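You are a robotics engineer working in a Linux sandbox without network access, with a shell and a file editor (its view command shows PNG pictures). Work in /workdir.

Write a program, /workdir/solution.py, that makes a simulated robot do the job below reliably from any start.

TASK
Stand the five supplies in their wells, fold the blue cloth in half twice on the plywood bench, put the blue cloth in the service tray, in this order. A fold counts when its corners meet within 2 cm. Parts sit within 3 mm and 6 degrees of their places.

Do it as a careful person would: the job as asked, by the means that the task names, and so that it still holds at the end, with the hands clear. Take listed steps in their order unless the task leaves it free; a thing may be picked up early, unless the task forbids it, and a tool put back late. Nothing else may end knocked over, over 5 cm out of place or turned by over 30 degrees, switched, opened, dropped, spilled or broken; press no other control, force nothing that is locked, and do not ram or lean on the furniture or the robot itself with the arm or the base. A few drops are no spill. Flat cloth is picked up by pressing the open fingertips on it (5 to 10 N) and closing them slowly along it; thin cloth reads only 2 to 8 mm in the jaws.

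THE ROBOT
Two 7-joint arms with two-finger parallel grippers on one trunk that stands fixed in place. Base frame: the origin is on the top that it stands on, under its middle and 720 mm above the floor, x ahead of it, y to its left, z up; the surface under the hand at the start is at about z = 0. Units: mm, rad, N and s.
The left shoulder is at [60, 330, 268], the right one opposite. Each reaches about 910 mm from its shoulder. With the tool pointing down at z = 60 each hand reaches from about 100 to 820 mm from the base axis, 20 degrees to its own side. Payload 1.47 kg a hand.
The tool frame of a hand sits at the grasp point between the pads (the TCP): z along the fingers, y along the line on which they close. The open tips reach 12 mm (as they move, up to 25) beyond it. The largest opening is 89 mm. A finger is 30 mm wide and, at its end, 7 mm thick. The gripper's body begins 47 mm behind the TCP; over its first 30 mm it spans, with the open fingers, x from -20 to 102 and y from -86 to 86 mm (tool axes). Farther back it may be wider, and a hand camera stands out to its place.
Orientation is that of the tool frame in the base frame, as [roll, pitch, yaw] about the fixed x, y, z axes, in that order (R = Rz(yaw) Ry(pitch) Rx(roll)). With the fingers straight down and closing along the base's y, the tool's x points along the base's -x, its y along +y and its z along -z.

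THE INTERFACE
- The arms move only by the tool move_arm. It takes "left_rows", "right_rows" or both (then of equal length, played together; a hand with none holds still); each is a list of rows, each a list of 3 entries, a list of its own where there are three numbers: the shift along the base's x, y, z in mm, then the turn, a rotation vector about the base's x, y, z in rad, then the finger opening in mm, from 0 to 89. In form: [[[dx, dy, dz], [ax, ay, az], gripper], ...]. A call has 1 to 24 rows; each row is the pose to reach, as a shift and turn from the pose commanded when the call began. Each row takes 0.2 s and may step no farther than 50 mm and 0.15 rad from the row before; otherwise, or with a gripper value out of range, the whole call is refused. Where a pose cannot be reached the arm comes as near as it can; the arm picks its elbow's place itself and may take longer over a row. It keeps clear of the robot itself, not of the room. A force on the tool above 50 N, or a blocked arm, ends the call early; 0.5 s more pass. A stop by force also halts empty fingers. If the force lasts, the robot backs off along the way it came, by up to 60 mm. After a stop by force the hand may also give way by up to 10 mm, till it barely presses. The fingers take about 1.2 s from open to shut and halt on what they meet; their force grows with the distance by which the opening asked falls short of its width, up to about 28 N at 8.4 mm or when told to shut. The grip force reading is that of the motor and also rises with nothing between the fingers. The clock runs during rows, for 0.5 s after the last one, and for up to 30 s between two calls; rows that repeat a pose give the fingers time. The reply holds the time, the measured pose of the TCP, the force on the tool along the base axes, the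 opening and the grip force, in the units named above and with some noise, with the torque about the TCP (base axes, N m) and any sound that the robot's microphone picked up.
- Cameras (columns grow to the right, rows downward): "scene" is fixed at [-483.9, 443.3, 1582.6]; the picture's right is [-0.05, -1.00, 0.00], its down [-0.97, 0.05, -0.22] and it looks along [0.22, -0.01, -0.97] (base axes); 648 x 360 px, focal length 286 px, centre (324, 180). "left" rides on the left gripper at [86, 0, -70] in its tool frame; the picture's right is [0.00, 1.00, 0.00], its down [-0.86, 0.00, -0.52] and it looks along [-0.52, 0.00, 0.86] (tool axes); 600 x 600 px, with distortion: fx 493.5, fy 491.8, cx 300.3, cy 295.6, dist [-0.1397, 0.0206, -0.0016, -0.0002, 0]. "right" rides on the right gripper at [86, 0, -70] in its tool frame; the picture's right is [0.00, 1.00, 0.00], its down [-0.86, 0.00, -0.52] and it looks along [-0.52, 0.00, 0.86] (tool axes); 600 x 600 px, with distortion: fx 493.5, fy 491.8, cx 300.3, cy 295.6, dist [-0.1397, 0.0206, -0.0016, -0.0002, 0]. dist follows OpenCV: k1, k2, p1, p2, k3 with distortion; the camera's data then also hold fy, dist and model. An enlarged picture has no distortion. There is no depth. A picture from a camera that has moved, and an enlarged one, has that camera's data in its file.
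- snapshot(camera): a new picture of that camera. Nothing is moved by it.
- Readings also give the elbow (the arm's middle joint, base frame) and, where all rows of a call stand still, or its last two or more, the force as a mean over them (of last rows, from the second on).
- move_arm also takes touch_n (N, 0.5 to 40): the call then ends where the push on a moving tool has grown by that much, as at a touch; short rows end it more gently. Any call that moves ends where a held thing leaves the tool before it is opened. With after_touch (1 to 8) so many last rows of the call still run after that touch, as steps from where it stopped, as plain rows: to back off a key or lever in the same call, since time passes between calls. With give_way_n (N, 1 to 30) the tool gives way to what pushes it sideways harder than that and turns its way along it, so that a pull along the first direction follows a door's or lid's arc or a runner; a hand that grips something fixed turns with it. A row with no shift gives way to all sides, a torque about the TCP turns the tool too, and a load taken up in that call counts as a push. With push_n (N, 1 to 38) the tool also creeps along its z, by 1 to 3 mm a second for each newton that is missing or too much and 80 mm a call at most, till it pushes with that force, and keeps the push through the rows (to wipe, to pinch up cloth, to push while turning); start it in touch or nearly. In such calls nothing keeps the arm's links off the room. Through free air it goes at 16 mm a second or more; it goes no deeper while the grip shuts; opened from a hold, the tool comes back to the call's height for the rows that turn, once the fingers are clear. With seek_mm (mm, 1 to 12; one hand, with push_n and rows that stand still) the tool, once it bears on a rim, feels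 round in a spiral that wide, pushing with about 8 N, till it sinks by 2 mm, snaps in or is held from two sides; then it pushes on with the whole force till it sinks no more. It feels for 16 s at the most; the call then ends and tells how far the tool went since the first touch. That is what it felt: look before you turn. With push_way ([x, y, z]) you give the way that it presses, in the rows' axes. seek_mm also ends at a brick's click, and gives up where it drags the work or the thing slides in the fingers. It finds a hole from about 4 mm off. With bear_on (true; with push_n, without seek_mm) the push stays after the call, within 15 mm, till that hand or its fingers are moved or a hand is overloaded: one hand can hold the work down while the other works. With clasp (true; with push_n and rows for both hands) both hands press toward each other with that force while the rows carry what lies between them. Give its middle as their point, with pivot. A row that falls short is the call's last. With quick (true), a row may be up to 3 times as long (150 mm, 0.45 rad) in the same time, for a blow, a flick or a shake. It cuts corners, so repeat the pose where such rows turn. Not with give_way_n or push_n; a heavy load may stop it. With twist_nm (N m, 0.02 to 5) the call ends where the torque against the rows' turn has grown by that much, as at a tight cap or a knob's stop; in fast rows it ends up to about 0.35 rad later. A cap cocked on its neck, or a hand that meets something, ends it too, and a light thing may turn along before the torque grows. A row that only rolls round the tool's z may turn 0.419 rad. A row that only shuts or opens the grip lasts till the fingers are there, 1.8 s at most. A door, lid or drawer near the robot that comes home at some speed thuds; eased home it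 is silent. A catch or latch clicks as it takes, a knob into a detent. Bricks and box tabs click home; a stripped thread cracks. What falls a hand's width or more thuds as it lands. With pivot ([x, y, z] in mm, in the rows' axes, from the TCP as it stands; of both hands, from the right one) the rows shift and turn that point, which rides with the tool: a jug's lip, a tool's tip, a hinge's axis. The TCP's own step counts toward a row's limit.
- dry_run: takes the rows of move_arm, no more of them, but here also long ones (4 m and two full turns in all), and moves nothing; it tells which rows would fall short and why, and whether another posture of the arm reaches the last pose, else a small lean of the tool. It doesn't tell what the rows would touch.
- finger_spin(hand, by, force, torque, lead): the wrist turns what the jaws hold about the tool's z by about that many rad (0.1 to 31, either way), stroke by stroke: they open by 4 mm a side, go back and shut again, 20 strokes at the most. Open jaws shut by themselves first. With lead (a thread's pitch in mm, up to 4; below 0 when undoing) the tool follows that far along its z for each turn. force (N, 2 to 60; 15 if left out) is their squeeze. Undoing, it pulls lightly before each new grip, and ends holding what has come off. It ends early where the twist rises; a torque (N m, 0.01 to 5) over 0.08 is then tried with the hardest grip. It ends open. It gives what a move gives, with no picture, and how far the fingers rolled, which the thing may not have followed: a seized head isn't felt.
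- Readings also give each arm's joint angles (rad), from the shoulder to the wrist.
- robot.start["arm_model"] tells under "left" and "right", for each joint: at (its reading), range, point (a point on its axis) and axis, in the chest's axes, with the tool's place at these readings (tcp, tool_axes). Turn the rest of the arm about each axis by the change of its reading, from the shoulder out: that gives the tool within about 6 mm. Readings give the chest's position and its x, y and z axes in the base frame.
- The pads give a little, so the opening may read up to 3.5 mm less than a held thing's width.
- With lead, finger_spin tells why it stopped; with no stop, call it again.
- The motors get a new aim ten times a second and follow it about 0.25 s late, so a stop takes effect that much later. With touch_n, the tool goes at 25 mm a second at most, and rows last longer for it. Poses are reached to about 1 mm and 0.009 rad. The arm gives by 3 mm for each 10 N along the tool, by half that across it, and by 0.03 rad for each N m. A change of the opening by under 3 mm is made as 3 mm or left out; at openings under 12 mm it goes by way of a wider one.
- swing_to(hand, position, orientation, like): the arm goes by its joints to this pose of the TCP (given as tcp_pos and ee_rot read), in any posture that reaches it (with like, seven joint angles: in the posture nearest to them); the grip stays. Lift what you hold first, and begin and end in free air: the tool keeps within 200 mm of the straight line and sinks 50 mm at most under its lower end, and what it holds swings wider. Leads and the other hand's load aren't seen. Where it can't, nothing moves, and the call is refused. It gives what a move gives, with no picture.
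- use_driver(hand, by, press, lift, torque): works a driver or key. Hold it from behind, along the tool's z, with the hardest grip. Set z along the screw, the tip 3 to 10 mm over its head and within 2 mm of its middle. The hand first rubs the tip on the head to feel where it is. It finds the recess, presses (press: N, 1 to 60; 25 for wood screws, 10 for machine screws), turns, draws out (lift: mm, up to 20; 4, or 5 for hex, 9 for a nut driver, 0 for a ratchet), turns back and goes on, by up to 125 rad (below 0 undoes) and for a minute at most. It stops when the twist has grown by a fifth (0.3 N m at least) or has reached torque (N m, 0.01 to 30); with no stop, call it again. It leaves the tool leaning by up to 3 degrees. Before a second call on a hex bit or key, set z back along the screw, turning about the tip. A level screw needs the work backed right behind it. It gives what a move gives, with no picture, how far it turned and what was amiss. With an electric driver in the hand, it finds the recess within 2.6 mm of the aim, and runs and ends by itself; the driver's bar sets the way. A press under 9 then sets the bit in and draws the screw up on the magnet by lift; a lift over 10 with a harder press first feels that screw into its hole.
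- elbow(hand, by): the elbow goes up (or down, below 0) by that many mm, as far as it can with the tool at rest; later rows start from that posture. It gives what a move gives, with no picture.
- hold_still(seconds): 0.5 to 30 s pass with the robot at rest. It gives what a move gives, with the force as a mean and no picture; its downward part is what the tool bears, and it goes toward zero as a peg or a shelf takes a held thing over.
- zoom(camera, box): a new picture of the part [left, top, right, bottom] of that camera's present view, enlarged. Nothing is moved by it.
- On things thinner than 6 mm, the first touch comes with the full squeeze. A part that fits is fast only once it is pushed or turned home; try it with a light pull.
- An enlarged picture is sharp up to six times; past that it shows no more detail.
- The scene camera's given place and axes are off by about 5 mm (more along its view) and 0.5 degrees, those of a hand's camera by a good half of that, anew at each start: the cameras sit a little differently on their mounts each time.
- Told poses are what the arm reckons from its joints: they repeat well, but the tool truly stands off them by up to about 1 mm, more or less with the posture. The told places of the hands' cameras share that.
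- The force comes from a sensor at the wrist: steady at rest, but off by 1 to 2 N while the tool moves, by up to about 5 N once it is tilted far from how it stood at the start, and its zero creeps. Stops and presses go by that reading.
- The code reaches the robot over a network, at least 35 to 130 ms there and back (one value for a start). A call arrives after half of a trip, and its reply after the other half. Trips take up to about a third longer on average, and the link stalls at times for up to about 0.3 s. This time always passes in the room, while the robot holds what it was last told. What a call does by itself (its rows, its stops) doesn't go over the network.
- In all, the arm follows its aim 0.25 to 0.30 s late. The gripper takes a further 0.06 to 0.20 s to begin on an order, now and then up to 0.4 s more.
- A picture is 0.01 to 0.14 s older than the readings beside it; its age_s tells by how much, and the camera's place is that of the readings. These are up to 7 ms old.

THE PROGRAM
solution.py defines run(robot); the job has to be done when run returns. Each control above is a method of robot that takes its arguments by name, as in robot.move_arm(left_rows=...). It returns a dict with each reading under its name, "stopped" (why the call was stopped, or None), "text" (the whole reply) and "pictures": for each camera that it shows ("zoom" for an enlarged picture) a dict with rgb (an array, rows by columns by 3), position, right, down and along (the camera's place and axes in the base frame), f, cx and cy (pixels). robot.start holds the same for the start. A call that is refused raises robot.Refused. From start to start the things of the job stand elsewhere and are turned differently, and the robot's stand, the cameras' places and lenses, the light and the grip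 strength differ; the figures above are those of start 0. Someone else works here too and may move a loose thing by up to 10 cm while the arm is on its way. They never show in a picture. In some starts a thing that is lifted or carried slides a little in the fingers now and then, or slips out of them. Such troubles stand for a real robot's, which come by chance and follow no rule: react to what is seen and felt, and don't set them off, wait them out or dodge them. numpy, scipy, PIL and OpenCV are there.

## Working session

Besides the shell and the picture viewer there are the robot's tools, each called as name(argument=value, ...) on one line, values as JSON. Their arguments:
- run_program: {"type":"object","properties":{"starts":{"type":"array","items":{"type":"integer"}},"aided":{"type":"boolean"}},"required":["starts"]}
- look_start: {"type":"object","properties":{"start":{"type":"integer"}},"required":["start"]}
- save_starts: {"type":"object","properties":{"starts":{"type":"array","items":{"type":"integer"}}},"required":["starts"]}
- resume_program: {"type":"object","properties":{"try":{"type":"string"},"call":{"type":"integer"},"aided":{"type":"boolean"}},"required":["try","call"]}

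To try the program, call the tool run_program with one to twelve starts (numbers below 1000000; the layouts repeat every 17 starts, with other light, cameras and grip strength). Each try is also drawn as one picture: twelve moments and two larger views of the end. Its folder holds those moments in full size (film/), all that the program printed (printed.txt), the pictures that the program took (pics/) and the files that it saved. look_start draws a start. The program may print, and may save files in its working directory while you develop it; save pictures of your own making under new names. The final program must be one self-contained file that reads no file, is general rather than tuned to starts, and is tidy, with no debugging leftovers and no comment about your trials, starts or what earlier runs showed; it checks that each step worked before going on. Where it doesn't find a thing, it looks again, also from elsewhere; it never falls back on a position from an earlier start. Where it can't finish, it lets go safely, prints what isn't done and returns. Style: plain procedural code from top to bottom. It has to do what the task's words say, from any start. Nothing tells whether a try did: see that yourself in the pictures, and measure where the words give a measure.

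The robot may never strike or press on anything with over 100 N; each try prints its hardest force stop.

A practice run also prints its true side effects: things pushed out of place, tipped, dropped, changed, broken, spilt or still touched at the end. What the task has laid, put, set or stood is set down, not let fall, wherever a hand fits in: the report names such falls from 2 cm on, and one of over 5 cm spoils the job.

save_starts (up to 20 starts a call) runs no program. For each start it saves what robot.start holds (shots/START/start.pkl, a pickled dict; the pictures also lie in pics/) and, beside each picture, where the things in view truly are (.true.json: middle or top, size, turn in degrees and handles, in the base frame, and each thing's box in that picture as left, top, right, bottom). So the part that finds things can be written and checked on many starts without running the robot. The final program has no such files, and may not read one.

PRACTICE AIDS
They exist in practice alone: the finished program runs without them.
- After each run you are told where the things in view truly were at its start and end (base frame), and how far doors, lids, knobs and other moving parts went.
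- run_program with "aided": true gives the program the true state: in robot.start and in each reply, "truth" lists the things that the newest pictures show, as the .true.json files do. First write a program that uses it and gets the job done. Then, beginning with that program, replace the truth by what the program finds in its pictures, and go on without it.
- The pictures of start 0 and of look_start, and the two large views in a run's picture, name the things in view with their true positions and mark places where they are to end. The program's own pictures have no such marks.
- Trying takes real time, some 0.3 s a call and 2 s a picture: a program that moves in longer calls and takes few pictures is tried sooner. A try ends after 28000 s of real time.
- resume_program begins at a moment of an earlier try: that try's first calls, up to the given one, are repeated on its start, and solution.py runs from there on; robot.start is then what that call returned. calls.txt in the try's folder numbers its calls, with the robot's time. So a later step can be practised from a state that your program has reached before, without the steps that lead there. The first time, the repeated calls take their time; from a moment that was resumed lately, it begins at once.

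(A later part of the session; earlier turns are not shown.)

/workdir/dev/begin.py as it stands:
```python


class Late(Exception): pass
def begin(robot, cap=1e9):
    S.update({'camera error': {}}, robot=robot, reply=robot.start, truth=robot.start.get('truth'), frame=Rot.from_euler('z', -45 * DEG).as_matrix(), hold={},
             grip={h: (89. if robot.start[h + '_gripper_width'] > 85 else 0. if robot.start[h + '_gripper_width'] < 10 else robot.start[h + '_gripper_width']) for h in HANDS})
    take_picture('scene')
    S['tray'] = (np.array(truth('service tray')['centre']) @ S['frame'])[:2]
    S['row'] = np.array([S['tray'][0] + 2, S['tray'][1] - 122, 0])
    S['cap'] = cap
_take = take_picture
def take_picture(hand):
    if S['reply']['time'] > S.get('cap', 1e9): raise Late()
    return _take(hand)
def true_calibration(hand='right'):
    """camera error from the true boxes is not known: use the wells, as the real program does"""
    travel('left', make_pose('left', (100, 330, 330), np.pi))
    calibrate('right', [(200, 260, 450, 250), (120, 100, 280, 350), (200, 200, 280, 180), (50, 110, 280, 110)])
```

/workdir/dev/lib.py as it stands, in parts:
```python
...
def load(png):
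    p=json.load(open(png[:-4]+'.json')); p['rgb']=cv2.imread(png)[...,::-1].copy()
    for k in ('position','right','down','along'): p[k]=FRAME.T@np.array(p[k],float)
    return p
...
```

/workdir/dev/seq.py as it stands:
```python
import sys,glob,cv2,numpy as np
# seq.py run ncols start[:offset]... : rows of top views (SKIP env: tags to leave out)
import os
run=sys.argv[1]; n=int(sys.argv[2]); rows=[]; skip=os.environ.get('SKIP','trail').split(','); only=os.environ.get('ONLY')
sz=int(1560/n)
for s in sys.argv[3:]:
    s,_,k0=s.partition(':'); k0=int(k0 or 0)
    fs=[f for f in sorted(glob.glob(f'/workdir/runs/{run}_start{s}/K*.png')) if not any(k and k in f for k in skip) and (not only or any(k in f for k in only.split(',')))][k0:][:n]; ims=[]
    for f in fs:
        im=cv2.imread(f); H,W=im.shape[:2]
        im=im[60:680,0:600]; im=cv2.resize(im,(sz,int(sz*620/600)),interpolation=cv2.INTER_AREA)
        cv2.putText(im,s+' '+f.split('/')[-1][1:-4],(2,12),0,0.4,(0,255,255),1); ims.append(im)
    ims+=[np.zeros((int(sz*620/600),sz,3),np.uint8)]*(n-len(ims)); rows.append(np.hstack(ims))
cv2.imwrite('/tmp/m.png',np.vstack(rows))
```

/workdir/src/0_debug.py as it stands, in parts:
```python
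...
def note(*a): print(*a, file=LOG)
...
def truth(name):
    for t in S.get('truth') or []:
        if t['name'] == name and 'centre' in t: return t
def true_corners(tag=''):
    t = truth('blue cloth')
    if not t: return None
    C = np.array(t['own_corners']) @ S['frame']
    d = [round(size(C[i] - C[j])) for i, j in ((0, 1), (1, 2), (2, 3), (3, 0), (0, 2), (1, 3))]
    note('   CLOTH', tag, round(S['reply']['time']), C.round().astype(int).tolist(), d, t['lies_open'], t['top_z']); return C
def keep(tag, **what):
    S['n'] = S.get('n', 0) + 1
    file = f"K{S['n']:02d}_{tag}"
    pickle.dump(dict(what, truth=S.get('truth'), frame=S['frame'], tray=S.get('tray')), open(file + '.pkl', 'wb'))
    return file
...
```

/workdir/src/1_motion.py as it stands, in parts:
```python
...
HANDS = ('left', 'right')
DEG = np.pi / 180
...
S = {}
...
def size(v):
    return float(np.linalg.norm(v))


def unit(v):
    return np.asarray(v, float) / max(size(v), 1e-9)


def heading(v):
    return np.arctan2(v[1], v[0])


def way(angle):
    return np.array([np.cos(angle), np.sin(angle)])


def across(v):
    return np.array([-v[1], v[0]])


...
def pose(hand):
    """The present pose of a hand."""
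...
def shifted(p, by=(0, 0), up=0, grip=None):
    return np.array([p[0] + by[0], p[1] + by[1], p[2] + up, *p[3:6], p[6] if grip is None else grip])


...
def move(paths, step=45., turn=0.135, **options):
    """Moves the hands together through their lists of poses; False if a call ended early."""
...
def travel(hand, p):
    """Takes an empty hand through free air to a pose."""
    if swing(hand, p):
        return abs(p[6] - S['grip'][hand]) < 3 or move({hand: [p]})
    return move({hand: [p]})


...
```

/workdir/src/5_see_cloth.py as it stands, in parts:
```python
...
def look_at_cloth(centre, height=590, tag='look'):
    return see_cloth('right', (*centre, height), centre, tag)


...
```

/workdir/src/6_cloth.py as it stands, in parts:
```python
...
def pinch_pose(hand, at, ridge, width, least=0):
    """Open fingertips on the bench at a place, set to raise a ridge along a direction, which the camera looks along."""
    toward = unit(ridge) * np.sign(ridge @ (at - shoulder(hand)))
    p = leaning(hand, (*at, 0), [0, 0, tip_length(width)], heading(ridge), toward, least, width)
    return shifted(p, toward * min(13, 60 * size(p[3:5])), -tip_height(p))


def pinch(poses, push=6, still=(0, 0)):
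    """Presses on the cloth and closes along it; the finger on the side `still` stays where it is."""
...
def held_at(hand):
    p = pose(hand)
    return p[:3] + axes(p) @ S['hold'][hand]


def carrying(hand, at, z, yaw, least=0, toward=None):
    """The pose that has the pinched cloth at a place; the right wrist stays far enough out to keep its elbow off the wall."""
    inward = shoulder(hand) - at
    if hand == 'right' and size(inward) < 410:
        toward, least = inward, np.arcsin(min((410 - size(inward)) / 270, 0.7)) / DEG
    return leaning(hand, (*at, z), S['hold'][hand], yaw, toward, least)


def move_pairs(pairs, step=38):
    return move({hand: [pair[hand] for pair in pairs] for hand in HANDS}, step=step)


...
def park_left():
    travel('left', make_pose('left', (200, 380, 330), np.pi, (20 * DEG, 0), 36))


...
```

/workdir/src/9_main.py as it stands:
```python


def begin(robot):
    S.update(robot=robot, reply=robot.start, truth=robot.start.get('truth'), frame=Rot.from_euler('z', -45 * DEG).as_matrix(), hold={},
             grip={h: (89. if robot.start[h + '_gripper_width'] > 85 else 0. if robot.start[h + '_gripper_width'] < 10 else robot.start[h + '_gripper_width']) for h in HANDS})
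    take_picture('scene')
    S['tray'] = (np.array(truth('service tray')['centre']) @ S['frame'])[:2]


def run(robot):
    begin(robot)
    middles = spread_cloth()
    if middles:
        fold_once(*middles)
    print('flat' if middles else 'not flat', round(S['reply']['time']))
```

```bash
cd /workdir; python dev/seq.py 038 7 0 4 8 3; cp /tmp/m.png /tmp/m1.png; python dev/seq.py 038 5 1 2 5 6 7 15; cp /tmp/m.png /tmp/m2.png; for s in 1 2 5 6 7 15; do echo == $s; grep -E "CLOTH|pinched|span|pick|lifted|edges|>>" runs/038_start$s/log.txt | cut -c1-220; done
```

```text
== 1
   CLOTH heap 25 [[799, -47, 8], [750, 34, 1], [628, 24, 1], [712, -118, 9]] [95, 122, 165, 113, 185, 157] 0.22 60.0
   pinched {'right': 2.0}
   CLOTH trail 50 [[559, 349, 1], [535, 400, -58], [559, 277, 1], [594, 41, 65]] [81, 138, 247, 317, 72, 384] 0.38 69.0
   CLOTH trail 52 [[565, 305, 1], [539, 397, -8], [564, 233, 1], [602, -7, 47]] [97, 166, 248, 317, 71, 413] 0.41 55.0
   CLOTH trail 54 [[571, 258, 1], [545, 346, 16], [569, 186, 1], [610, -54, 45]] [93, 162, 248, 318, 72, 407] 0.41 56.0
   pinched {'left': 2.4}
   span 386 401 2.4 2.0
   CLOTH wide 86 [[722, 240, 1], [482, 76, 1], [733, 202, 1], [869, -60, 3]] [290, 280, 296, 334, 39, 410] 0.5 29.0
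   pick (array([720., 238.]), array([-0.3, -1. ]), np.float32(0.27295285)) 279
   pinched {'right': 2.0}
   span 252 250 2.4 2.0
   CLOTH wide 114 [[761, 48, 1], [482, 40, 1], [468, 294, 8], [749, 312, 1]] [279, 254, 281, 264, 382, 381] 0.71 29.0
   pick (array([758.,  48.]), array([-1. , -0.3]), np.float32(0.314782)) 278
   pinched {'right': 2.4}
   span 241 239 2.4 2.4
   CLOTH wide 145 [[759, 37, 33], [482, 41, 1], [466, 296, 7], [688, 309, 2]] [279, 256, 222, 283, 393, 338] 0.65 33.0
   pick (array([763.,  30.]), array([-1. ,  0.2]), np.float32(0.16199929)) 283
   pinched {'right': 2.4}
   span 246 244 2.0 2.4
   CLOTH wide 177 [[751, 41, 11], [488, 47, 1], [455, 294, 6], [734, 318, 1]] [263, 250, 280, 278, 389, 366] 0.68 30.0
   CLOTH spread 185 [[754, 46, 14], [477, 45, 2], [453, 288, 6], [732, 320, 1]] [277, 245, 281, 276, 387, 375] 0.7 28.0
   pinched {'right': 2.4}
== 2
   CLOTH heap 25 [[824, 34, 3], [764, 85, 1], [642, 72, 2], [752, -64, 1]] [79, 122, 175, 122, 186, 150] 0.19 68.0
   pinched {'right': 3.2}
   CLOTH trail 54 [[582, 28, 59], [557, 192, 1], [609, 378, 5], [559, 272, 1]] [176, 193, 117, 252, 356, 80] 0.43 91.0
   CLOTH trail 56 [[592, -21, 43], [565, 153, 1], [612, 341, 5], [566, 233, 1]] [181, 193, 117, 259, 364, 80] 0.43 78.0
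   pinched {'left': 2.3}
   span 338 353 2.1 3.2
   CLOTH wide 86 [[877, 226, 10], [715, 159, 1], [508, 346, 1], [652, 119, 1]] [176, 278, 269, 249, 387, 75] 0.47 41.0
   pick (array([651.,  86.]), array([-0.,  1.]), np.float32(0.33959588)) 295
   pinched {'right': 2.1}
   span 262 260 2.1 2.1
   CLOTH wide 118 [[888, 281, 3], [576, 327, 17], [529, 42, 0], [817, 37, 1]] [316, 289, 289, 255, 431, 378] 0.89 29.0
   pick (array([821.,   7.]), array([-0.6,  0.8]), np.float32(0.2789791)) 295
   pinched {'right': 2.3}
   span 270 268 2.1 2.1
   CLOTH wide 146 [[887, 281, 4], [576, 328, 17], [530, 42, 0], [832, 33, 2]] [316, 290, 302, 254, 429, 391] 0.86 27.0
   pick (array([828.,  11.]), array([-0.6,  0.8]), np.float32(0.26621765)) 300
   pinched {'right': 3.2}
   span 275 273 2.1 2.8
   CLOTH wide 172 [[892, 278, 4], [580, 328, 17], [529, 40, 0], [834, 45, 1]] [316, 293, 305, 240, 434, 381] 0.85 29.0
   CLOTH spread 181 [[892, 278, 4], [580, 328, 17], [519, 23, 1], [834, 45, 1]] [316, 312, 315, 240, 452, 381] 0.87 29.0
   pinched {'right': 3.7}
== 5
   CLOTH heap 24 [[873, 58, 10], [816, 120, 1], [661, 153, 2], [786, -29, 1]] [85, 158, 221, 123, 232, 152] 0.23 64.0
   pinched {'right': 3.2}
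   CLOTH trail 52 [[585, 33, 56], [486, 279, 1], [483, 411, -29], [445, 251, 2]] [271, 136, 167, 265, 401, 50] 0.33 79.0
   CLOTH trail 54 [[595, -16, 38], [489, 240, 1], [486, 384, 3], [448, 211, 2]] [279, 144, 177, 273, 416, 50] 0.33 66.0
   CLOTH trail 56 [[601, -64, 36], [493, 189, 1], [486, 334, 3], [453, 160, 2]] [277, 145, 177, 270, 415, 50] 0.33 69.0
   pinched {'left': 2.1}
   span 365 380 2.1 3.2
   CLOTH wide 84 [[904, 215, 3], [622, 123, 2], [480, 356, 1], [629, 65, 1]] [296, 273, 327, 313, 446, 58] 0.44 30.0
   pick (array([629.,  68.]), array([0.3, 1. ]), np.float32(0.30875576)) 302
   pinched {'right': 1.5}
   pinched {'right': 2.1}
   span 274 272 2.1 1.5
   CLOTH wide 137 [[852, 333, 6], [540, 313, 24], [506, 27, 1], [830, 81, 3]] [314, 289, 328, 253, 462, 373] 0.85 24.0
   pick (array([832.,  69.]), array([-0.9,  0.4]), np.float32(0.3590925)) 303
   pinched {'right': 3.2}
   span 271 269 2.5 3.2
   CLOTH wide 165 [[899, 262, 5], [588, 310, 25], [508, 28, 1], [832, 52, 3]] [315, 294, 325, 220, 456, 355] 0.82 27.0
   pick (array([835.,  23.]), array([-0.5,  0.9]), np.float32(0.26621765)) 307
   pinched {'right': 2.1}
   span 289 287 2.1 2.1
== 6
   CLOTH heap 24 [[890, -41, 1], [851, 66, 1], [735, 86, 1], [807, -63, 2]] [114, 118, 165, 86, 200, 137] 0.22 69.0
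   pinched {'right': 3.5}
   CLOTH trail 48 [[624, 26, 63], [554, 257, 2], [571, 399, -25], [575, 230, 2]] [249, 145, 171, 218, 387, 34] 0.37 75.0
   CLOTH trail 50 [[634, -20, 45], [564, 215, 2], [580, 368, 4], [585, 187, 2]] [249, 154, 180, 217, 393, 34] 0.38 60.0
   CLOTH trail 52 [[642, -68, 43], [567, 168, 2], [581, 321, 4], [588, 141, 2]] [251, 153, 180, 219, 396, 34] 0.38 61.0
   pinched {'left': 2.4}
   span 350 365 1.9 3.5
   CLOTH wide 80 [[942, 215, 12], [653, 173, 1], [550, 349, 1], [687, 133, 1]] [292, 205, 256, 268, 414, 52] 0.4 36.0
   pick (array([726.,  85.]), array([-0.1,  1. ]), np.float32(0.41864586)) 307
   pinched {'right': 2.4}
   span 273 271 1.9 2.4
   CLOTH wide 108 [[968, 248, 10], [806, 92, 3], [577, 34, 1], [873, 115, 1]] [225, 236, 307, 163, 446, 71] 0.42 28.0
   pick (array([886.,  35.]), array([-0.7,  0.8]), np.float32(0.3321517)) 306
   pinched {'right': 1.9}
   span 282 280 1.9 1.9
   CLOTH wide 138 [[971, 223, 5], [659, 339, 14], [577, 34, 1], [873, 112, 1]] [333, 317, 306, 148, 437, 312] 0.79 23.0
   pick (array([894.,  17.]), array([-0.6,  0.8]), np.float32(0.27543423)) 316
    >> stopped in row 10 (right hand): the held thing left the tool; the commanded pose is now the measured one
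   pinched {'right': 2.4}
   span 294 292 1.9 2.4
   CLOTH wide 175 [[915, 222, 2], [685, 330, 15], [577, 34, 1], [866, 112, 1]] [254, 316, 300, 120, 387, 284] 0.68 27.0
   CLOTH spread 181 [[915, 222, 2], [685, 330, 15], [566, 32, 1], [866, 112, 1]] [254, 321, 310, 120, 397, 284] 0.69 27.0
   pinched {'right': 3.2}
== 7
   CLOTH heap 24 [[854, 34, 9], [783, 73, 1], [629, 62, 1], [757, -37, 26]] [82, 154, 164, 122, 227, 116] 0.24 64.0
   pinched {'right': 2.4}
   CLOTH trail 48 [[589, 42, 56], [593, 324, 1], [491, 392, -64], [587, 269, 1]] [287, 138, 169, 234, 383, 55] 0.41 75.0
   CLOTH trail 50 [[597, -6, 39], [605, 281, 1], [506, 401, -4], [600, 226, 1]] [290, 156, 198, 235, 419, 55] 0.45 63.0
   CLOTH trail 52 [[604, -54, 36], [614, 233, 1], [513, 353, 3], [608, 178, 1]] [289, 157, 199, 235, 418, 55] 0.45 64.0
   pinched {'left': 2.0}
   span 380 395 2.0 2.4
   CLOTH wide 86 [[940, -42, 1], [790, 255, 3], [512, 100, 14], [788, 214, 1]] [333, 318, 299, 297, 451, 41] 0.55 20.0
   pick (array([789., 254.]), array([-0.3, -0.9]), np.float32(0.29528534)) 305
   pinched {'right': 1.4}
    >> stopped in row 1 (right hand): the held thing left the tool; the commanded pose is now the measured one
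   pinched {'right': 0.0}
   pinched {'right': 2.0}
   span 272 270 2.0 2.0
   CLOTH wide 147 [[858, 279, 2], [825, 74, 5], [512, 49, 13], [528, 301, 1]] [208, 314, 252, 330, 415, 373] 0.74 18.0
   pick (array([835.,  33.]), array([-0.8,  0.5]), np.float32(0.29528534)) 306
   pinched {'right': 3.1}
   span 275 273 2.0 3.1
   CLOTH wide 179 [[873, 271, 1], [815, 57, 15], [512, 52, 17], [542, 318, 1]] [222, 303, 268, 335, 423, 378] 0.76 26.0
   pick (array([823.,  17.]), array([-0.6,  0.8]), np.float32(0.2492024)) 295
   pinched {'right': 4.1}
   pinched {'right': 3.7}
   pinched {'right': 5.1}
   pinched {'right': 4.1}
   span 272 270 2.0 4.1
== 15
   CLOTH heap 23 [[810, 63, 10], [738, 139, 1], [630, 145, 1], [747, -7, 2]] [104, 108, 192, 94, 198, 146] 0.2 67.0
   pinched {'right': 3.4}
   CLOTH trail 52 [[590, 93, 74], [540, 337, 3], [540, 446, -54], [581, 332, 1]] [259, 123, 133, 250, 379, 42] 0.33 76.0
   CLOTH trail 54 [[600, 48, 55], [552, 293, 3], [552, 441, -2], [594, 287, 1]] [255, 149, 160, 245, 400, 43] 0.35 61.0
   CLOTH trail 56 [[608, 0, 53], [558, 243, 3], [556, 391, 1], [600, 238, 1]] [253, 149, 159, 243, 398, 42] 0.35 63.0
   pinched {'left': 2.3}
   span 380 395 1.9 3.4
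   CLOTH wide 97 [[921, -26, 7], [790, 268, 6], [528, 143, 2], [791, 278, 1]] [322, 291, 296, 331, 429, 11] 0.45 35.0
   pick (array([790., 278.]), array([-0.4, -0.9]), np.float32(0.2899681)) 293
   pinched {'right': 1.5}
   pinched {'right': 1.9}
   span 263 261 1.9 1.9
   CLOTH wide 145 [[817, 399, 2], [828, 112, 14], [528, 93, 3], [538, 373, 11]] [287, 301, 280, 281, 421, 390] 0.8 25.0
   pick (array([507., 374.]), array([ 0.8, -0.6]), np.float32(0.26657212)) 280
   pinched {'right': 2.3}
    >> left hand out of reach, approached as far as the arm can: row 5 (row 5: the arm would meet the other arm; short by 13.0 mm and 0.0 rad)
   span 257 255 1.9 2.3
   CLOTH wide 174 [[824, 397, 2], [558, 346, 1], [529, 93, 2], [792, 71, 1]] [271, 254, 264, 328, 423, 361] 0.72 25.0
   pick (array([812.,  88.]), array([-0.9,  0.5]), np.float32(0.39028713)) 282
   pinched {'right': 1.9}
   span 249 247 1.9 1.9
```

View /tmp/m1.png

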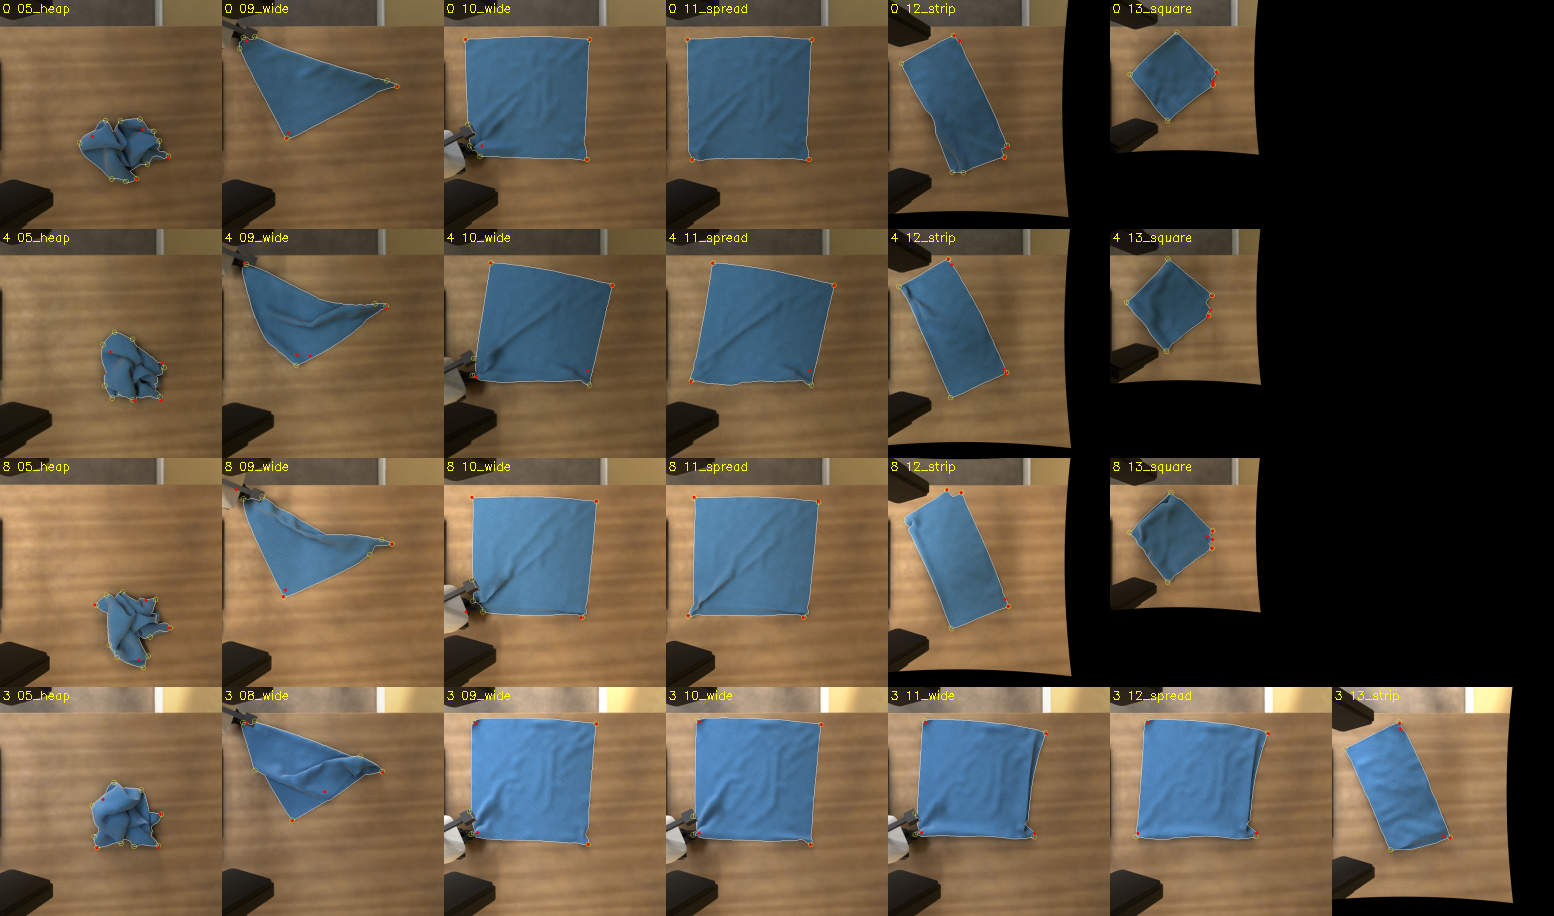

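View /tmp/m2.png

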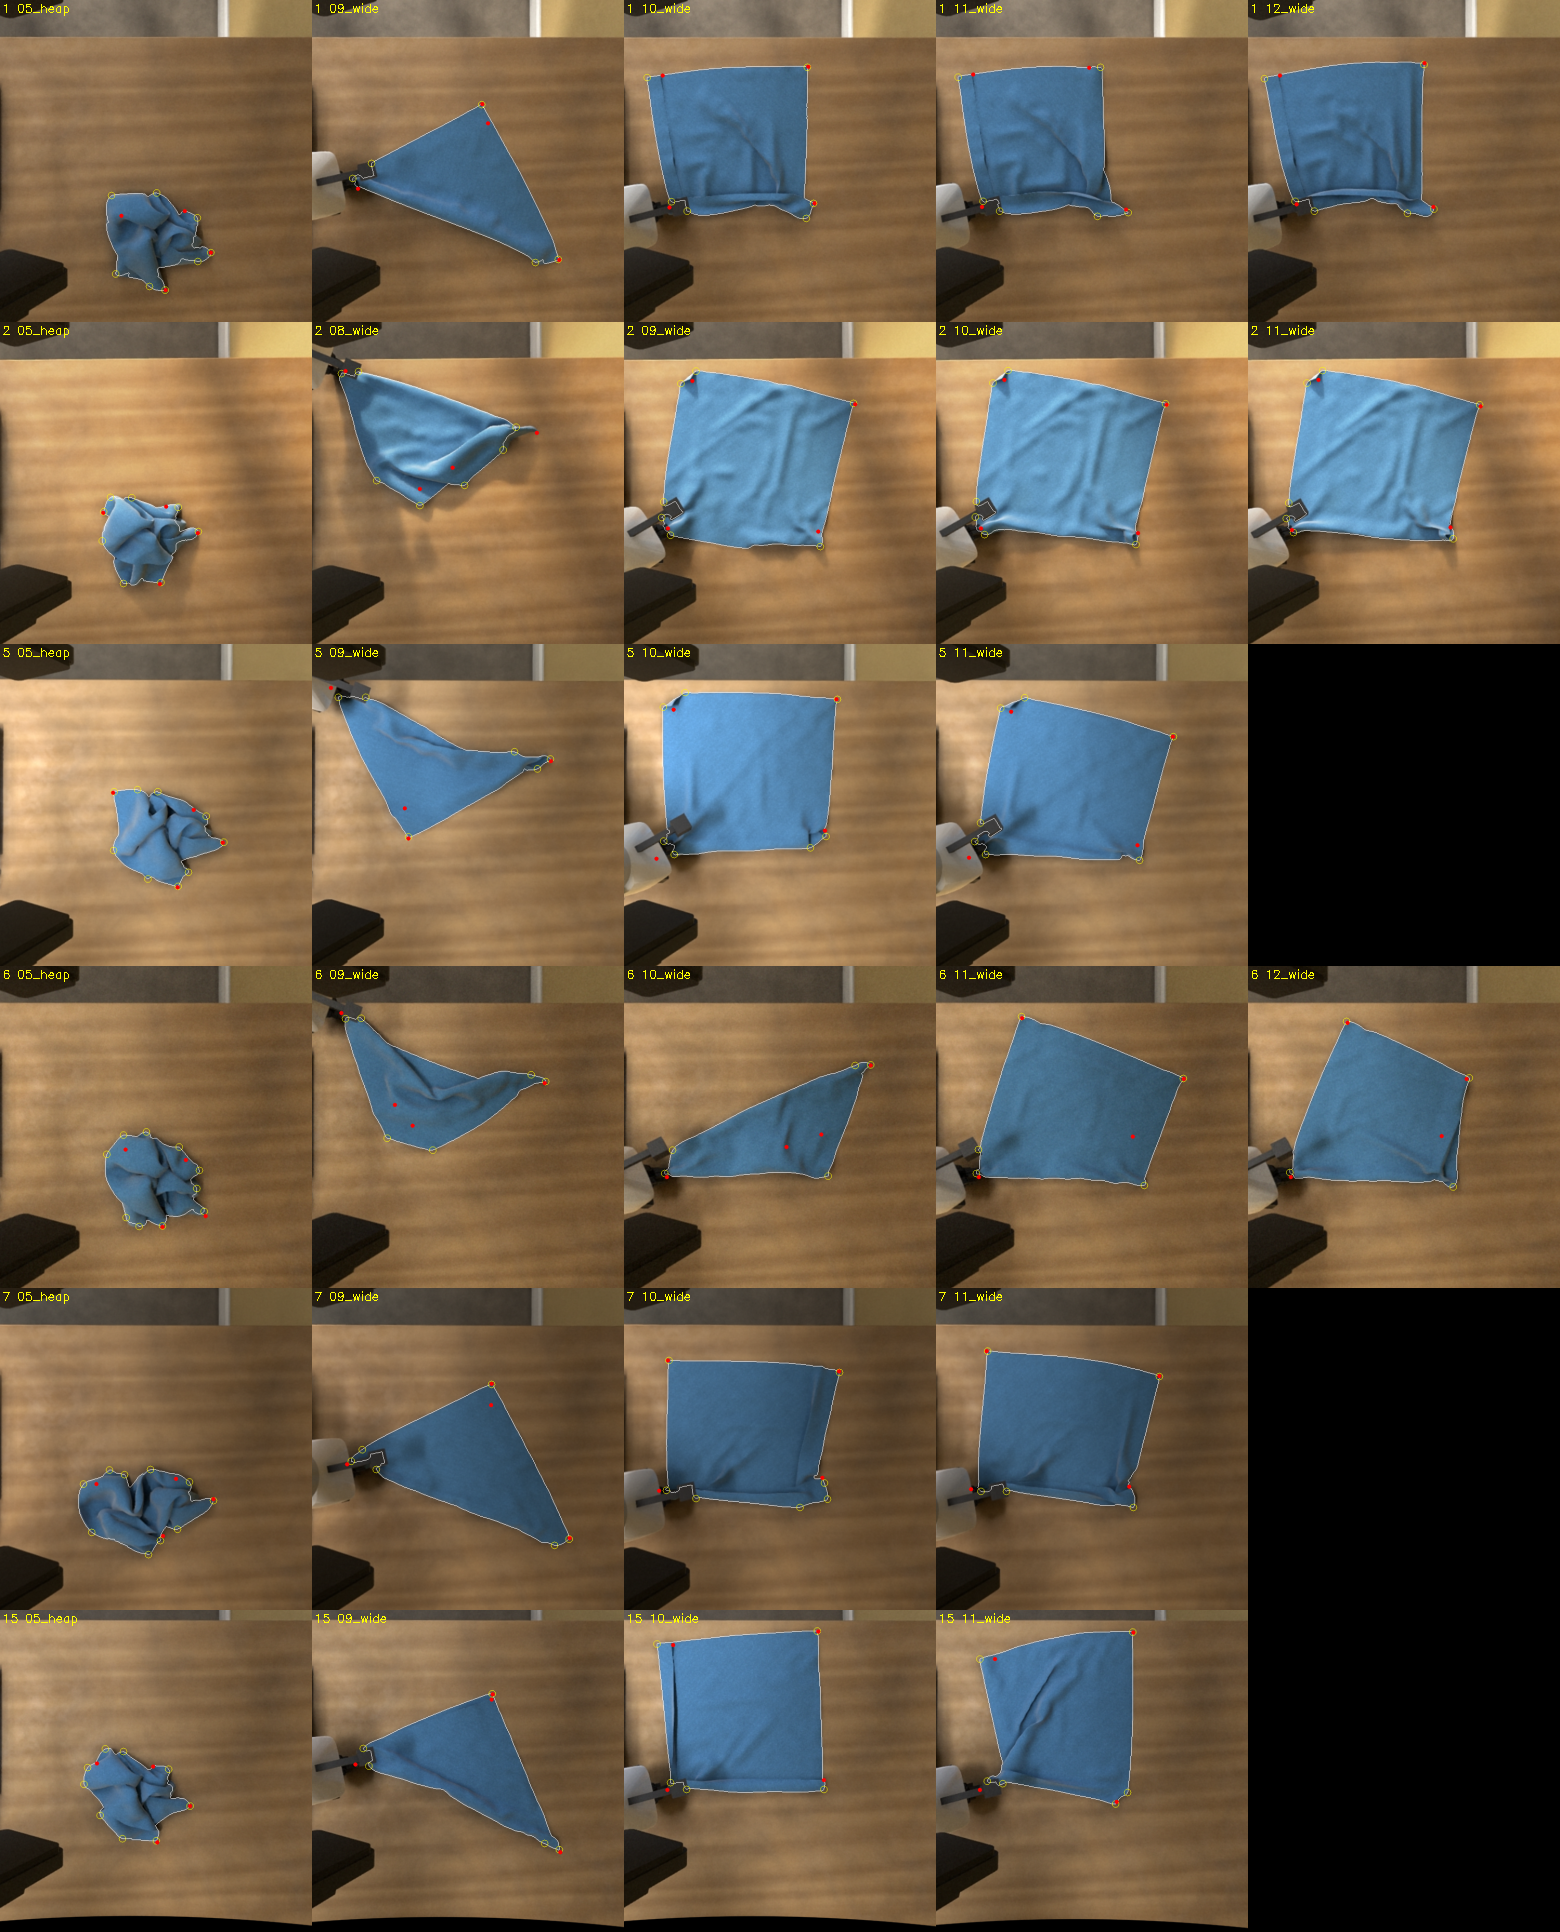

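```bash
cd /workdir; awk 'NR>50 && NR<80' runs/038_start0/calls.txt | cut -c1-150; echo; awk 'NR>52 && NR<90' runs/038_start4/calls.txt | cut -c1-120; cat build.sh dev/sh.sh dev/lib.py dev/mont.py
```

```text
51 116.6 s move_arm
52 118.7 s move_arm
53 120.4 s swing_to
54 121.8 s move_arm
55 121.9 s snapshot
56 124.3 s move_arm
57 127.2 s swing_to
58 128.6 s move_arm
59 129.4 s swing_to
60 129.6 s snapshot
61 132.5 s swing_to
62 135.1 s swing_to
63 136.7 s move_arm
64 138.5 s move_arm
65 157.6 s move_arm
66 159.0 s move_arm
67 162.0 s move_arm
68 165.2 s move_arm
69 165.3 s snapshot
70 169.9 s move_arm
71 172.1 s move_arm
72 175.7 s swing_to
73 177.0 s move_arm
74 178.8 s swing_to
75 180.2 s move_arm
76 180.3 s snapshot
77 182.4 s swing_to
78 183.8 s move_arm
79 186.9 s swing_to

53 116.6 s swing_to
54 117.9 s move_arm
55 118.0 s snapshot
56 120.9 s move_arm
57 124.6 s swing_to
58 125.9 s move_arm
59 126.7 s swing_to
60 126.7 s snapshot
61 129.9 s swing_to
62 131.8 s swing_to
63 133.1 s move_arm
64 134.8 s move_arm
65 154.0 s move_arm
66 156.2 s move_arm
67 159.1 s move_arm
68 162.4 s move_arm
69 162.5 s snapshot
70 167.0 s move_arm
71 169.1 s move_arm
72 171.6 s swing_to
73 172.8 s move_arm
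74 174.7 s swing_to
75 176.0 s move_arm
76 176.0 s snapshot
77 178.2 s swing_to
78 179.5 s move_arm
79 183.2 s swing_to
80 185.2 s move_arm
81 187.5 s move_arm
82 201.7 s move_arm
83 203.0 s move_arm
84 203.9 s move_arm
85 207.1 s move_arm
86 208.5 s move_arm
87 214.4 s move_arm
88 216.0 s move_arm
89 217.5 s move_arm
#!/bin/bash
cd /workdir; cat src/0_debug.py src/[1-8]_*.py ${@:-src/9_main.py} > solution.py; python3 -c "import solution"; rm -f log.txt
#!/bin/bash
sed 's/left hand would fall short//; s/(1 is at the shoulder)//; s/no clear posture reaches the last pose from here/NOCLEAR/; s/; the commanded.*//; s/the force on the tool changed by as much as was asked/touch/; s/ q\[.*//; s/out of reach, approached as far as the arm can//; s/np.float64//g; s/array//g' | cut -c1-${1:-140}
import sys,json,glob,pickle,os,cv2,numpy as np
os.chdir('/tmp')
for f in sorted(glob.glob('/workdir/src/[0-8]_*.py')): exec(compile(open(f).read(),f,'exec'))
os.chdir('/workdir')
LOG=sys.stdout
FRAME=Rot.from_euler('z',-45*DEG).as_matrix()
S['frame']=FRAME
def load(png):
    p=json.load(open(png[:-4]+'.json')); p['rgb']=cv2.imread(png)[...,::-1].copy()
    for k in ('position','right','down','along'): p[k]=FRAME.T@np.array(p[k],float)
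    return p
def things(start):
    T={}
    for f in glob.glob(f'/workdir/shots/{start%17}/pics/*.true.json'):
        for t in json.load(open(f))['things']:
            if 'centre' in t: T[t['name']]=dict(t,uv=np.array(t['centre'])@FRAME)
    return T
import sys,glob
from PIL import Image,ImageDraw
def mont(files,out='/tmp/m.png',cols=3,sz=600):
    n=len(files); rows=(n+cols-1)//cols
    W=Image.new('RGB',(sz*min(cols,n),sz*rows))
    for i,f in enumerate(files):
        im=Image.open(f).convert('RGB'); s=sz/max(im.size); im=im.resize((int(im.width*s),int(im.height*s)),Image.LANCZOS)
        ImageDraw.Draw(im).text((3,3),'/'.join(f.split('/')[-3:]).replace('pics/','')[:40],fill=(255,255,0))
        W.paste(im,((i%cols)*sz,(i//cols)*sz))
    W.save(out)
if __name__=='__main__':
    mont(sys.argv[3:],cols=int(sys.argv[1]),sz=int(sys.argv[2]))
```

```bash
cd /workdir; grep -vE "dry" runs/038_start0/log.txt | dev/sh.sh 150 | sed -n 14,100p
```

```text
   CLOTH heap 25 [[949, 13, 4], [880, 90, 2], [744, 71, 1], [861, -45, 5]] [103, 138, 165, 105, 213, 136] 0.24 63.0
   edge 368.0
  26.8 swing r [919.6  24.1 134.4] l[ 0. -0.] y166 F[ 0.1 -0.1  0.5] w88.9
  28.2  r [919.9  24.  134.4] l[-0.  0.] y166 F[ 0.3 -0.1  0.3] w35.7
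  29.9  r [920.2  24.8  33.1] l[ 0. -0.] y166 F[-0.1 -0.6  0.3] w35.7
  38.1  r [922.9  26.   27.4] l[ 0. -0.] y166 F[-0.9 -0.2  8.1] w2.7
  39.0  r [919.9  25.2  35.1] l[ 0. -0.] y166 F[ 0.4 -0.8  0.3] w2.7
   pinched {'right': 2.7}
  42.4  r [718.5 214.9 451.6] l[10. 10.] y166 F[ 0.1 -0.3 -0.4] w2.7
  47.9  r [578.1 122.6  83.4] l[-3. -2.] y180 F[0.1 0.1 0.2] w2.7
  48.9  r [592.8  39.7  82.3] l[-3. -2.] y180 F[ 0.1 -0.6  0.8] w2.7
  51.4 swing l [474.3 305.1 190.9] l[41. -0.] y180 F[-0.5 -0.4 -0.3] w36.1
  52.8  l [474.1 304.6 190.6] l[40.  0.] y180 F[-0.3 -0.3 -0.3] w88.9
   CLOTH trail 53 [[622, 30, 63], [544, 296, 2], [609, 388, -56], [609, 288, 1]] [284, 127, 115, 266, 378, 65] 0.34 80.0
  54.1  r [602.4  -7.7  67.2] l[-7. -4.] y180 F[ 0.1 -0.4  0.3] w2.7
  55.0 swing l [474.3 304.4 190.5] l[41. -0.] y180 F[-0.4 -0.3 -0.5] w88.9
   CLOTH trail 55 [[631, -19, 47], [556, 254, 2], [623, 391, -2], [620, 245, 1]] [287, 152, 146, 269, 413, 64] 0.36 67.0
  56.2  r [611.5 -54.3  65.9] l[-10.  -4.] y180 F[-0.2 -0.4 -0.2] w2.7
  57.1 swing l [474.3 304.3 190.6] l[41. -0.] y180 F[-0.4 -0.5 -0.5] w88.9
   CLOTH trail 57 [[639, -65, 44], [561, 205, 2], [627, 344, 1], [625, 198, 1]] [284, 154, 146, 267, 412, 64] 0.37 67.0
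  60.3 swing l [625.9 315.2 138.1] l[32. 13.] y22 F[-0.4 -0.5 -0.2] w88.9
  61.7  l [624.6 315.  139.3] l[31. 12.] y22 F[-0.1 -0.4 -0.2] w35.7
  63.5  l [625.4 314.7  36.8] l[32. 13.] y21 F[-0.3 -0.4 -0.3] w35.7
  73.8  l [641.1 318.8  29.2] l[33. 12.] y21 F[-0.9 -1.2  9. ] w4.2
  75.2  l [637.  320.1  32.3] l[32. 12.] y21 F[-0.4 -0.6 -0.1] w1.9
   pinched {'left': 1.9}
  80.7  l [513.9 257.1 371.5] l[24. -1.] y153 F[ 0.2 -0.4  0.1] w1.9
  80.7  r [837.   20.6 377.6] l[7. 3.] y180 F[-0.5 -0.4  0.4] w2.3
  82.4  l [490.2 238.8 395.6] l[22. -1.] y180 F[ 0.1 -0.2 -0.2] w1.9
  82.4  r [860.9  69.2 400.9] l[13.  6.] y180 F[-0.6 -0.7 -0.1] w2.3
   span 378 393 1.9 2.3
  87.4  l [544.2 347.   30.3] l[14.  1.] y158 F[ 0.  -0.3  1.1] w1.9
  87.4  r [919.6 194.   29.9] l[12.  7.] y158 F[ 0.1 -0.5  1.6] w2.7
  89.6  r [926.7 211.  139.4] l[12.  7.] y158 F[ 0.1 -0.1  0. ] w31.9
  91.8 swing r [697.1 174.7 485.7] l[31.  0.] y180 F[-0.4 -0.2  0. ] w31.9
  93.1  r [697.5 174.1 485.5] l[31. -0.] y180 F[ 0.  -0.4  0.2] w88.9
   CLOTH wide 93 [[965, 204, 10], [673, 81, 7], [560, 328, 2], [669, 65, 1]] [317, 272, 285, 328, 424, 17] 0.5 26.0
   pick (([669.,  65.]), ([0.3, 0.9]), np.float32(0.32612547)) 298
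  95.9 swing r [681.9 100.9 134.5] l[-0. -0.] y71 F[-0.1 -0.4  0.2] w88.9
  97.3  r [680.9 101.  134.8] l[0. 0.] y71 F[-0.1 -0.8  0.4] w36.5
  98.9  r [682.1 100.7  32.2] l[-0. -0.] y71 F[ 0.1 -0.6 -0.1] w36.5
 104.0  r [684.1 102.5  27.4] l[0. 0.] y71 F[-1.3 -0.4  9. ] w1.9
 104.8  r [681.7 100.8  36.4] l[-0. -0.] y71 F[-0.2 -0.2 -0.1] w1.9
   pinched {'right': 1.9}
 109.1  l [490.8 237.7 395.8] l[22. -1.] y180 F[ 1.  -0.7 -0.5] w1.9
 109.1  r [752.6 124.  402.3] l[1. 1.] y180 F[-1.1 -0.1  0.2] w1.9
   span 271 269 1.9 1.9
 112.9  l [542.4 407.9  72.4] l[14.  2.] y180 F[ 0.4 -0.1 -0.7] w1.9
 112.9  r [821.3 400.   73.6] l[20. 22.] y180 F[-0.8 -0.4 -0.4] w1.9
 116.6  l [562.4  38.4  30.7] l[25. -8.] y215 F[0.1 0.  0.2] w1.9
 116.6  r [848.7  44.1  31.5] l[-0. -0.] y145 F[-0.7 -0.1  0.9] w1.9
 118.7  r [848.2  23.8 140.1] l[-0. -0.] y145 F[-0.2 -0.6 -0.1] w31.5
 120.4 swing r [697.  174.3 486.2] l[31.  0.] y180 F[-0.1 -0.4  0.4] w31.5
 121.8  r [697.6 174.4 484.9] l[31. -0.] y180 F[-0.2 -0.5  0.2] w88.5
   CLOTH wide 122 [[890, 332, 3], [553, 334, 2], [596, 46, 2], [880, 7, 6]] [337, 291, 286, 325, 410, 462] 0.93 29.0
   edges [551. 332.] [887. 332.] [0.93, 1.0, 1.0]
 124.3  l [561.9  19.9 140.3] l[25. -8.] y215 F[ 0.1 -0.3 -0.1] w31.9
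 127.2 swing l [199.3 379.6 330. ] l[20. -0.] y180 F[-0.1 -0.  -0.2] w31.9
 128.6  l [200.4 380.6 330. ] l[20. -0.] y180 F[-0.3 -0.  -0.3] w36.1
 129.4 swing r [697.6 174.4 484.9] l[31. -0.] y180 F[-0.1 -0.5  0.1] w88.5
   CLOTH spread 129 [[890, 332, 3], [553, 334, 2], [564, 8, 1], [880, 7, 6]] [337, 326, 316, 325, 460, 462] 0.95 13.0
   edges [551. 332.] [887. 332.] [0.93, 1.0, 1.0]
 132.5 swing l [574.  167.6 137.5] l[16.  0.] y180 F[-0.1 -0.2 -0.5] w36.1
 135.1 swing r [860.5 172.5 135.5] l[-0.  0.] y181 F[-0.2 -1.1  0.3] w88.5
 136.7  r [862.  170.8 133.7] l[-0.  0.] y181 F[ 0.1 -0.5 -0.1] w35.7
 138.5  l [573.4 167.8  35.4] l[16.  0.] y181 F[-0.2 -0.1 -0.5] w36.1
 138.5  r [861.1 172.   31.8] l[-0. -0.] y181 F[ 0.1 -0.7  0.1] w35.7
 157.6  l [579.2 167.4  29.2] l[16.  0.] y181 F[-0.6 -0.4  6.1] w2.7
 157.6  r [863.1 172.5  26.5] l[1. 0.] y181 F[-0.2 -1.2  6.8] w4.2
 159.0  l [577.9 168.5  36.7] l[16.  0.] y181 F[ 0.  -0.1 -0.3] w2.7
 159.0  r [861.6 172.2  35. ] l[ 0. -0.] y181 F[-0.1 -0.8  0.2] w2.3
   pinched {'left': 2.7, 'right': 2.3}
 162.0  l [573.3 170.1 218.7] l[25. -3.] y181 F[-0.1 -0.  -0.5] w2.7
 162.0  r [859.9 170.8 216.9] l[5. 3.] y181 F[ 0.  -0.6  0.1] w2.3
 165.2  l [569.3 398.9  64.8] l[19.  3.] y180 F[ 0.1  0.1 -0.4] w2.7
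 165.2  r [844.4 391.   58.5] l[24. 24.] y180 F[ 0.3 -0.7  0.3] w2.3
   CLOTH hang 165 [[899, 394, -84], [565, 405, -119], [554, 409, -111], [878, 392, -116]] [336, 14, 325, 38, 346, 314] 0.12 51.0
 169.9  l [548.6 247.7  31.3] l[15. -0.] y115 F[-0.1 -0.1 -0.3] w2.7
 169.9  r [671.8  -3.8  31.2] l[0. 0.] y115 F[-0.1 -0.6  0.9] w2.3
 172.1  l [531.2 239.9 141.6] l[15. -0.] y115 F[-0.2  0.1 -0.1] w32.3
 172.1  r [654.4 -11.9 141.5] l[0. 0.] y115 F[ 0.3 -0.8  0.3] w31.5
 175.7 swing l [200.  379.4 330.4] l[20.  0.] y180 F[-0.1 -0.1 -0.5] w32.3
 177.0  l [199.4 380.3 330.2] l[20.  0.] y180 F[-0.1 -0.1 -0.2] w36.5
 178.8 swing r [647.2 153.7 346.1] l[31.  0.] y180 F[-0.2 -0.5  0.7] w31.5
 180.2  r [647.7 152.2 345.8] l[31. -0.] y180 F[-0.1 -0.5  0.9] w88.5
   CLOTH strip 180 [[808, 13, 4], [689, 328, 4], [673, 344, 1], [817, 42, 1]] [337, 22, 334, 30, 357, 314] 0.51 27.0
 182.4 swing r [741.6 181.2 132.5] l[-0.  0.] y204 F[ 0.1 -1.   0. ] w88.5
```

```bash
cd /workdir; cat > dev/exp_e1.py <<'EOF'


def tc(tag=''):
    take_picture('scene')
    return true_corners(tag)[:, :2]


def front_pair(C):
    front = sorted(np.argsort(-C[:, 1])[:2], key=lambda i: C[i, 0])
    return dict(zip(HANDS, front))


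def e1():
    C = tc('start'); idx = front_pair(C)
    tips = {h: C[idx[h]] for h in HANDS}
    along = unit(tips['right'] - tips['left']); ahead = across(along)
    inward = {'left': unit(along - ahead), 'right': unit(-along - ahead)}
    poses = {h: pinch_pose(h, tips[h] + inward[h] * 30, inward[h] * (1 if h == 'right' else -1), 36) for h in HANDS}
    for h in HANDS:
        travel(h, shifted(poses[h], up=110))
    pinch(poses, 8)
    tc('pinched')
    for h in HANDS: keep('held_' + h, picture=take_picture(h))
    at = {h: held_at(h)[:2] for h in HANDS}
    off = {h: np.array([(tips[h] - at[h]) @ along, (tips[h] - at[h]) @ ahead]) for h in HANDS}
    note('   off', off)
    span = size(at['right'] - at['left']) - 6
    lean = {h: size(poses[h][3:5]) / DEG for h in HANDS}

    def pair(left, z, yaws=(135 * DEG, 225 * DEG)):
        return {'left': carrying('left', left, z, yaws[0], 14), 'right': carrying('right', left + U * span, z, yaws[1])}
    u, edge = S['tray'][0] + 175, S['edge']
    move_pairs([pair(at['left'] - V * 30, 120), pair(at['left'] - V * 90, 250), pair(np.array([u, edge - 80]), 380), pair(np.array([u, edge + 40]), 380)])
    tc('up')
    move_pairs([pair(np.array([u, edge + 40]), 55)], 45)
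    tc('hang')
    move_pairs([pair(np.array([u, edge - 330]), 70), pair(np.array([u, edge - 360]), 100)])
    tc('dragged')
    move_pairs([pair(np.array([u, edge - 300]), 150), pair(np.array([u, edge - 220]), 155), pair(np.array([u, edge - 170]), 110)])
    C = tc('over'); j = front_pair(C)
    for h in HANDS: keep('over_' + h, picture=take_picture(h))
    others = [i for i in range(4) if i not in idx.values()]
    others.sort(key=lambda i: C[i, 0])
    goal = dict(zip(HANDS, C[others]))
    along = unit(goal['right'] - goal['left']); ahead = across(along)
    yaws = {'left': heading(along) + 135 * DEG, 'right': heading(along) + 225 * DEG}
    end = {h: goal[h] - along * off[h][0] - ahead * off[h][1] for h in HANDS}
    move_pairs([{h: carrying(h, end[h] - ahead * back, z, yaws[h], 0, -way(yaws[h])) for h in HANDS} for back, z in ((40, 55), (10, 22), (0, 6))], 25)
    tc('placed')
    for h in HANDS: keep('placed_' + h, picture=take_picture(h))
    move({h: [shifted(pose(h), 0.03 * k * U, 0, w) for k, w in enumerate((12, 20, 28, 36, 36))] for h in HANDS})
    tc('opened')
    move({h: [shifted(pose(h), up=z) for z in (10, 40, 110)] for h in HANDS})
    park_left()
    look_at_cloth(np.array([u + 150, edge - 150]), 450, 'strip')


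def run(robot):
    begin(robot)
    S['edge'] = S['tray'][1] + 248
    e1()
EOF
./build.sh dev/begin.py dev/exp_e1.py
```

```text
(no output)
```

resume_program(try="038_start0", call=60, aided=true)

```text
start 0: the program crashed; ended at 130 s after 1 calls; force stops 0; side effects: none; picture: runs/039_start0/film.png
truly, at the start (base frame, mm): contact spray can middle [162.0, -55.0, 62.0], turned 104.0 degrees; flux bottle middle [249.0, 13.0, 47.0], turned -58.0 degrees; solder tube middle [131.0, 18.0, 47.0], turned -116.0 degrees; paste jar middle [175.0, 136.0, 36.0], turned -151.0 degrees; blue cloth middle [616.0, -557.0, 20.0], its own corners [[680.0, -662.0, 4.0], [686.0, -559.0, 2.0], [576.0, -476.0, 1.0], [577.0, -641.0, 5.0]], 24% lying open; plywood bench top [134.0, -219.0, 0.0], turned 135.0 degrees; service tray top [370.0, -153.0, 4.0], turned 135.0 degrees; service tray middle [346.0, -177.0, 15.0], turned 135.0 degrees; supplies mat middle [203.0, 25.0, 6.0], turned 136.0 degrees
truly, at the end (base frame, mm): contact spray can middle [162.0, -55.0, 62.0], turned 104.0 degrees; flux bottle middle [249.0, 13.0, 47.0], turned -58.0 degrees; solder tube middle [131.0, 18.0, 47.0], turned -116.0 degrees; blue cloth middle [629.0, -386.0, 1.0], its own corners [[864.0, -394.0, 3.0], [627.0, -155.0, 2.0], [404.0, -393.0, 1.0], [627.0, -617.0, 6.0]], 95% lying open; plywood bench top [134.0, -219.0, 0.0], turned 135.0 degrees; service tray top [370.0, -153.0, 4.0], turned 135.0 degrees; supplies mat middle [203.0, 25.0, 6.0], turned 136.0 degrees
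Traceback (most recent call last):
  File "solution.py", line 1318, in run
    begin(robot)
    ~~~~~^^^^^^^
  File "solution.py", line 1249, in begin
    S['tray'] = (np.array(truth('service tray')['centre']) @ S['frame'])[:2]
                          ~~~~~~~~~~~~~~~~~~~~~^^^^^^^^^^
TypeError: 'NoneType' object is not subscriptable
```

```bash
cd /workdir; python - <<'EOF'
import pickle
d=pickle.load(open('runs/038_start0/K11_spread.pkl','rb'))
for t in d['truth']: print({k:v for k,v in t.items()})
EOF
cat runs/039_start0/calls.txt | tail -3; ls runs/039_start0 runs/039_start0/pics
```

```text
{'name': 'contact spray can', 'centre': [162.0, -55.0, 62.0], 'size': [38.0, 38.0, 100.0], 'yaw': 104.0, 'tilt': 0, 'foot_top_z': [12.0, 112.0]}
{'name': 'flux bottle', 'centre': [249.0, 13.0, 47.0], 'size': [32.0, 32.0, 70.0], 'yaw': -58.0, 'tilt': 0, 'foot_top_z': [12.0, 82.0]}
{'name': 'solder tube', 'centre': [131.0, 18.0, 47.0], 'size': [24.0, 24.0, 70.0], 'yaw': -116.0, 'tilt': 0, 'foot_top_z': [12.0, 82.0]}
{'name': 'paste jar', 'centre': [175.0, 136.0, 36.0], 'size': [44.0, 44.0, 48.0], 'yaw': -151.0, 'tilt': 0, 'foot_top_z': [12.0, 60.0]}
{'name': 'blue cloth', 'centre': [629.0, -386.0, 1.0], 'corners': [[627.0, -155.0, 2.0], [404.0, -393.0, 1.0], [627.0, -617.0, 6.0], [864.0, -394.0, 3.0]], 'top_z': 13.0, 'own_corners': [[864.0, -394.0, 3.0], [627.0, -155.0, 2.0], [404.0, -393.0, 1.0], [627.0, -617.0, 6.0]], 'lies_open': 0.95}
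{'name': 'plywood bench', 'top': [134.0, -219.0, 0.0], 'size': [1740.0, 840.0], 'yaw': 135.0}
{'name': 'service tray', 'top': [370.0, -153.0, 4.0], 'size': [236.0, 236.0], 'yaw': 135.0}
{'name': 'supplies mat', 'centre': [203.0, 25.0, 6.0], 'size': [200.0, 200.0, 12.0], 'yaw': 136.0, 'tilt': 0, 'foot_top_z': [0.0, 12.0]}
59 129.4 s swing_to
60 129.6 s snapshot
61 129.7 s snapshot
runs/039_start0:
calls.txt
film
film.png
log.txt
pics
printed.txt
solution.py

runs/039_start0/pics:
078_right.json
078_right.png
079_scene.json
079_scene.png
```

```bash
cd /workdir; python - <<'EOF'
import re
s=open('dev/begin.py').read()
s=s.replace("""    S['tray'] = (np.array(truth('service tray')['centre']) @ S['frame'])[:2]
""","""    top = [t for t in S['truth'] + (robot.start.get('truth') or []) if t['name'] == 'service tray' and 'top' in t]
    S['tray'] = (np.array(top[0]['top']) @ S['frame'])[:2] - [0, 34] if top else (np.array(truth('service tray')['centre']) @ S['frame'])[:2]
""")
open('dev/begin.py','w').write(s)
EOF
./build.sh dev/begin.py dev/exp_e1.py
```

```text
(no output)
```

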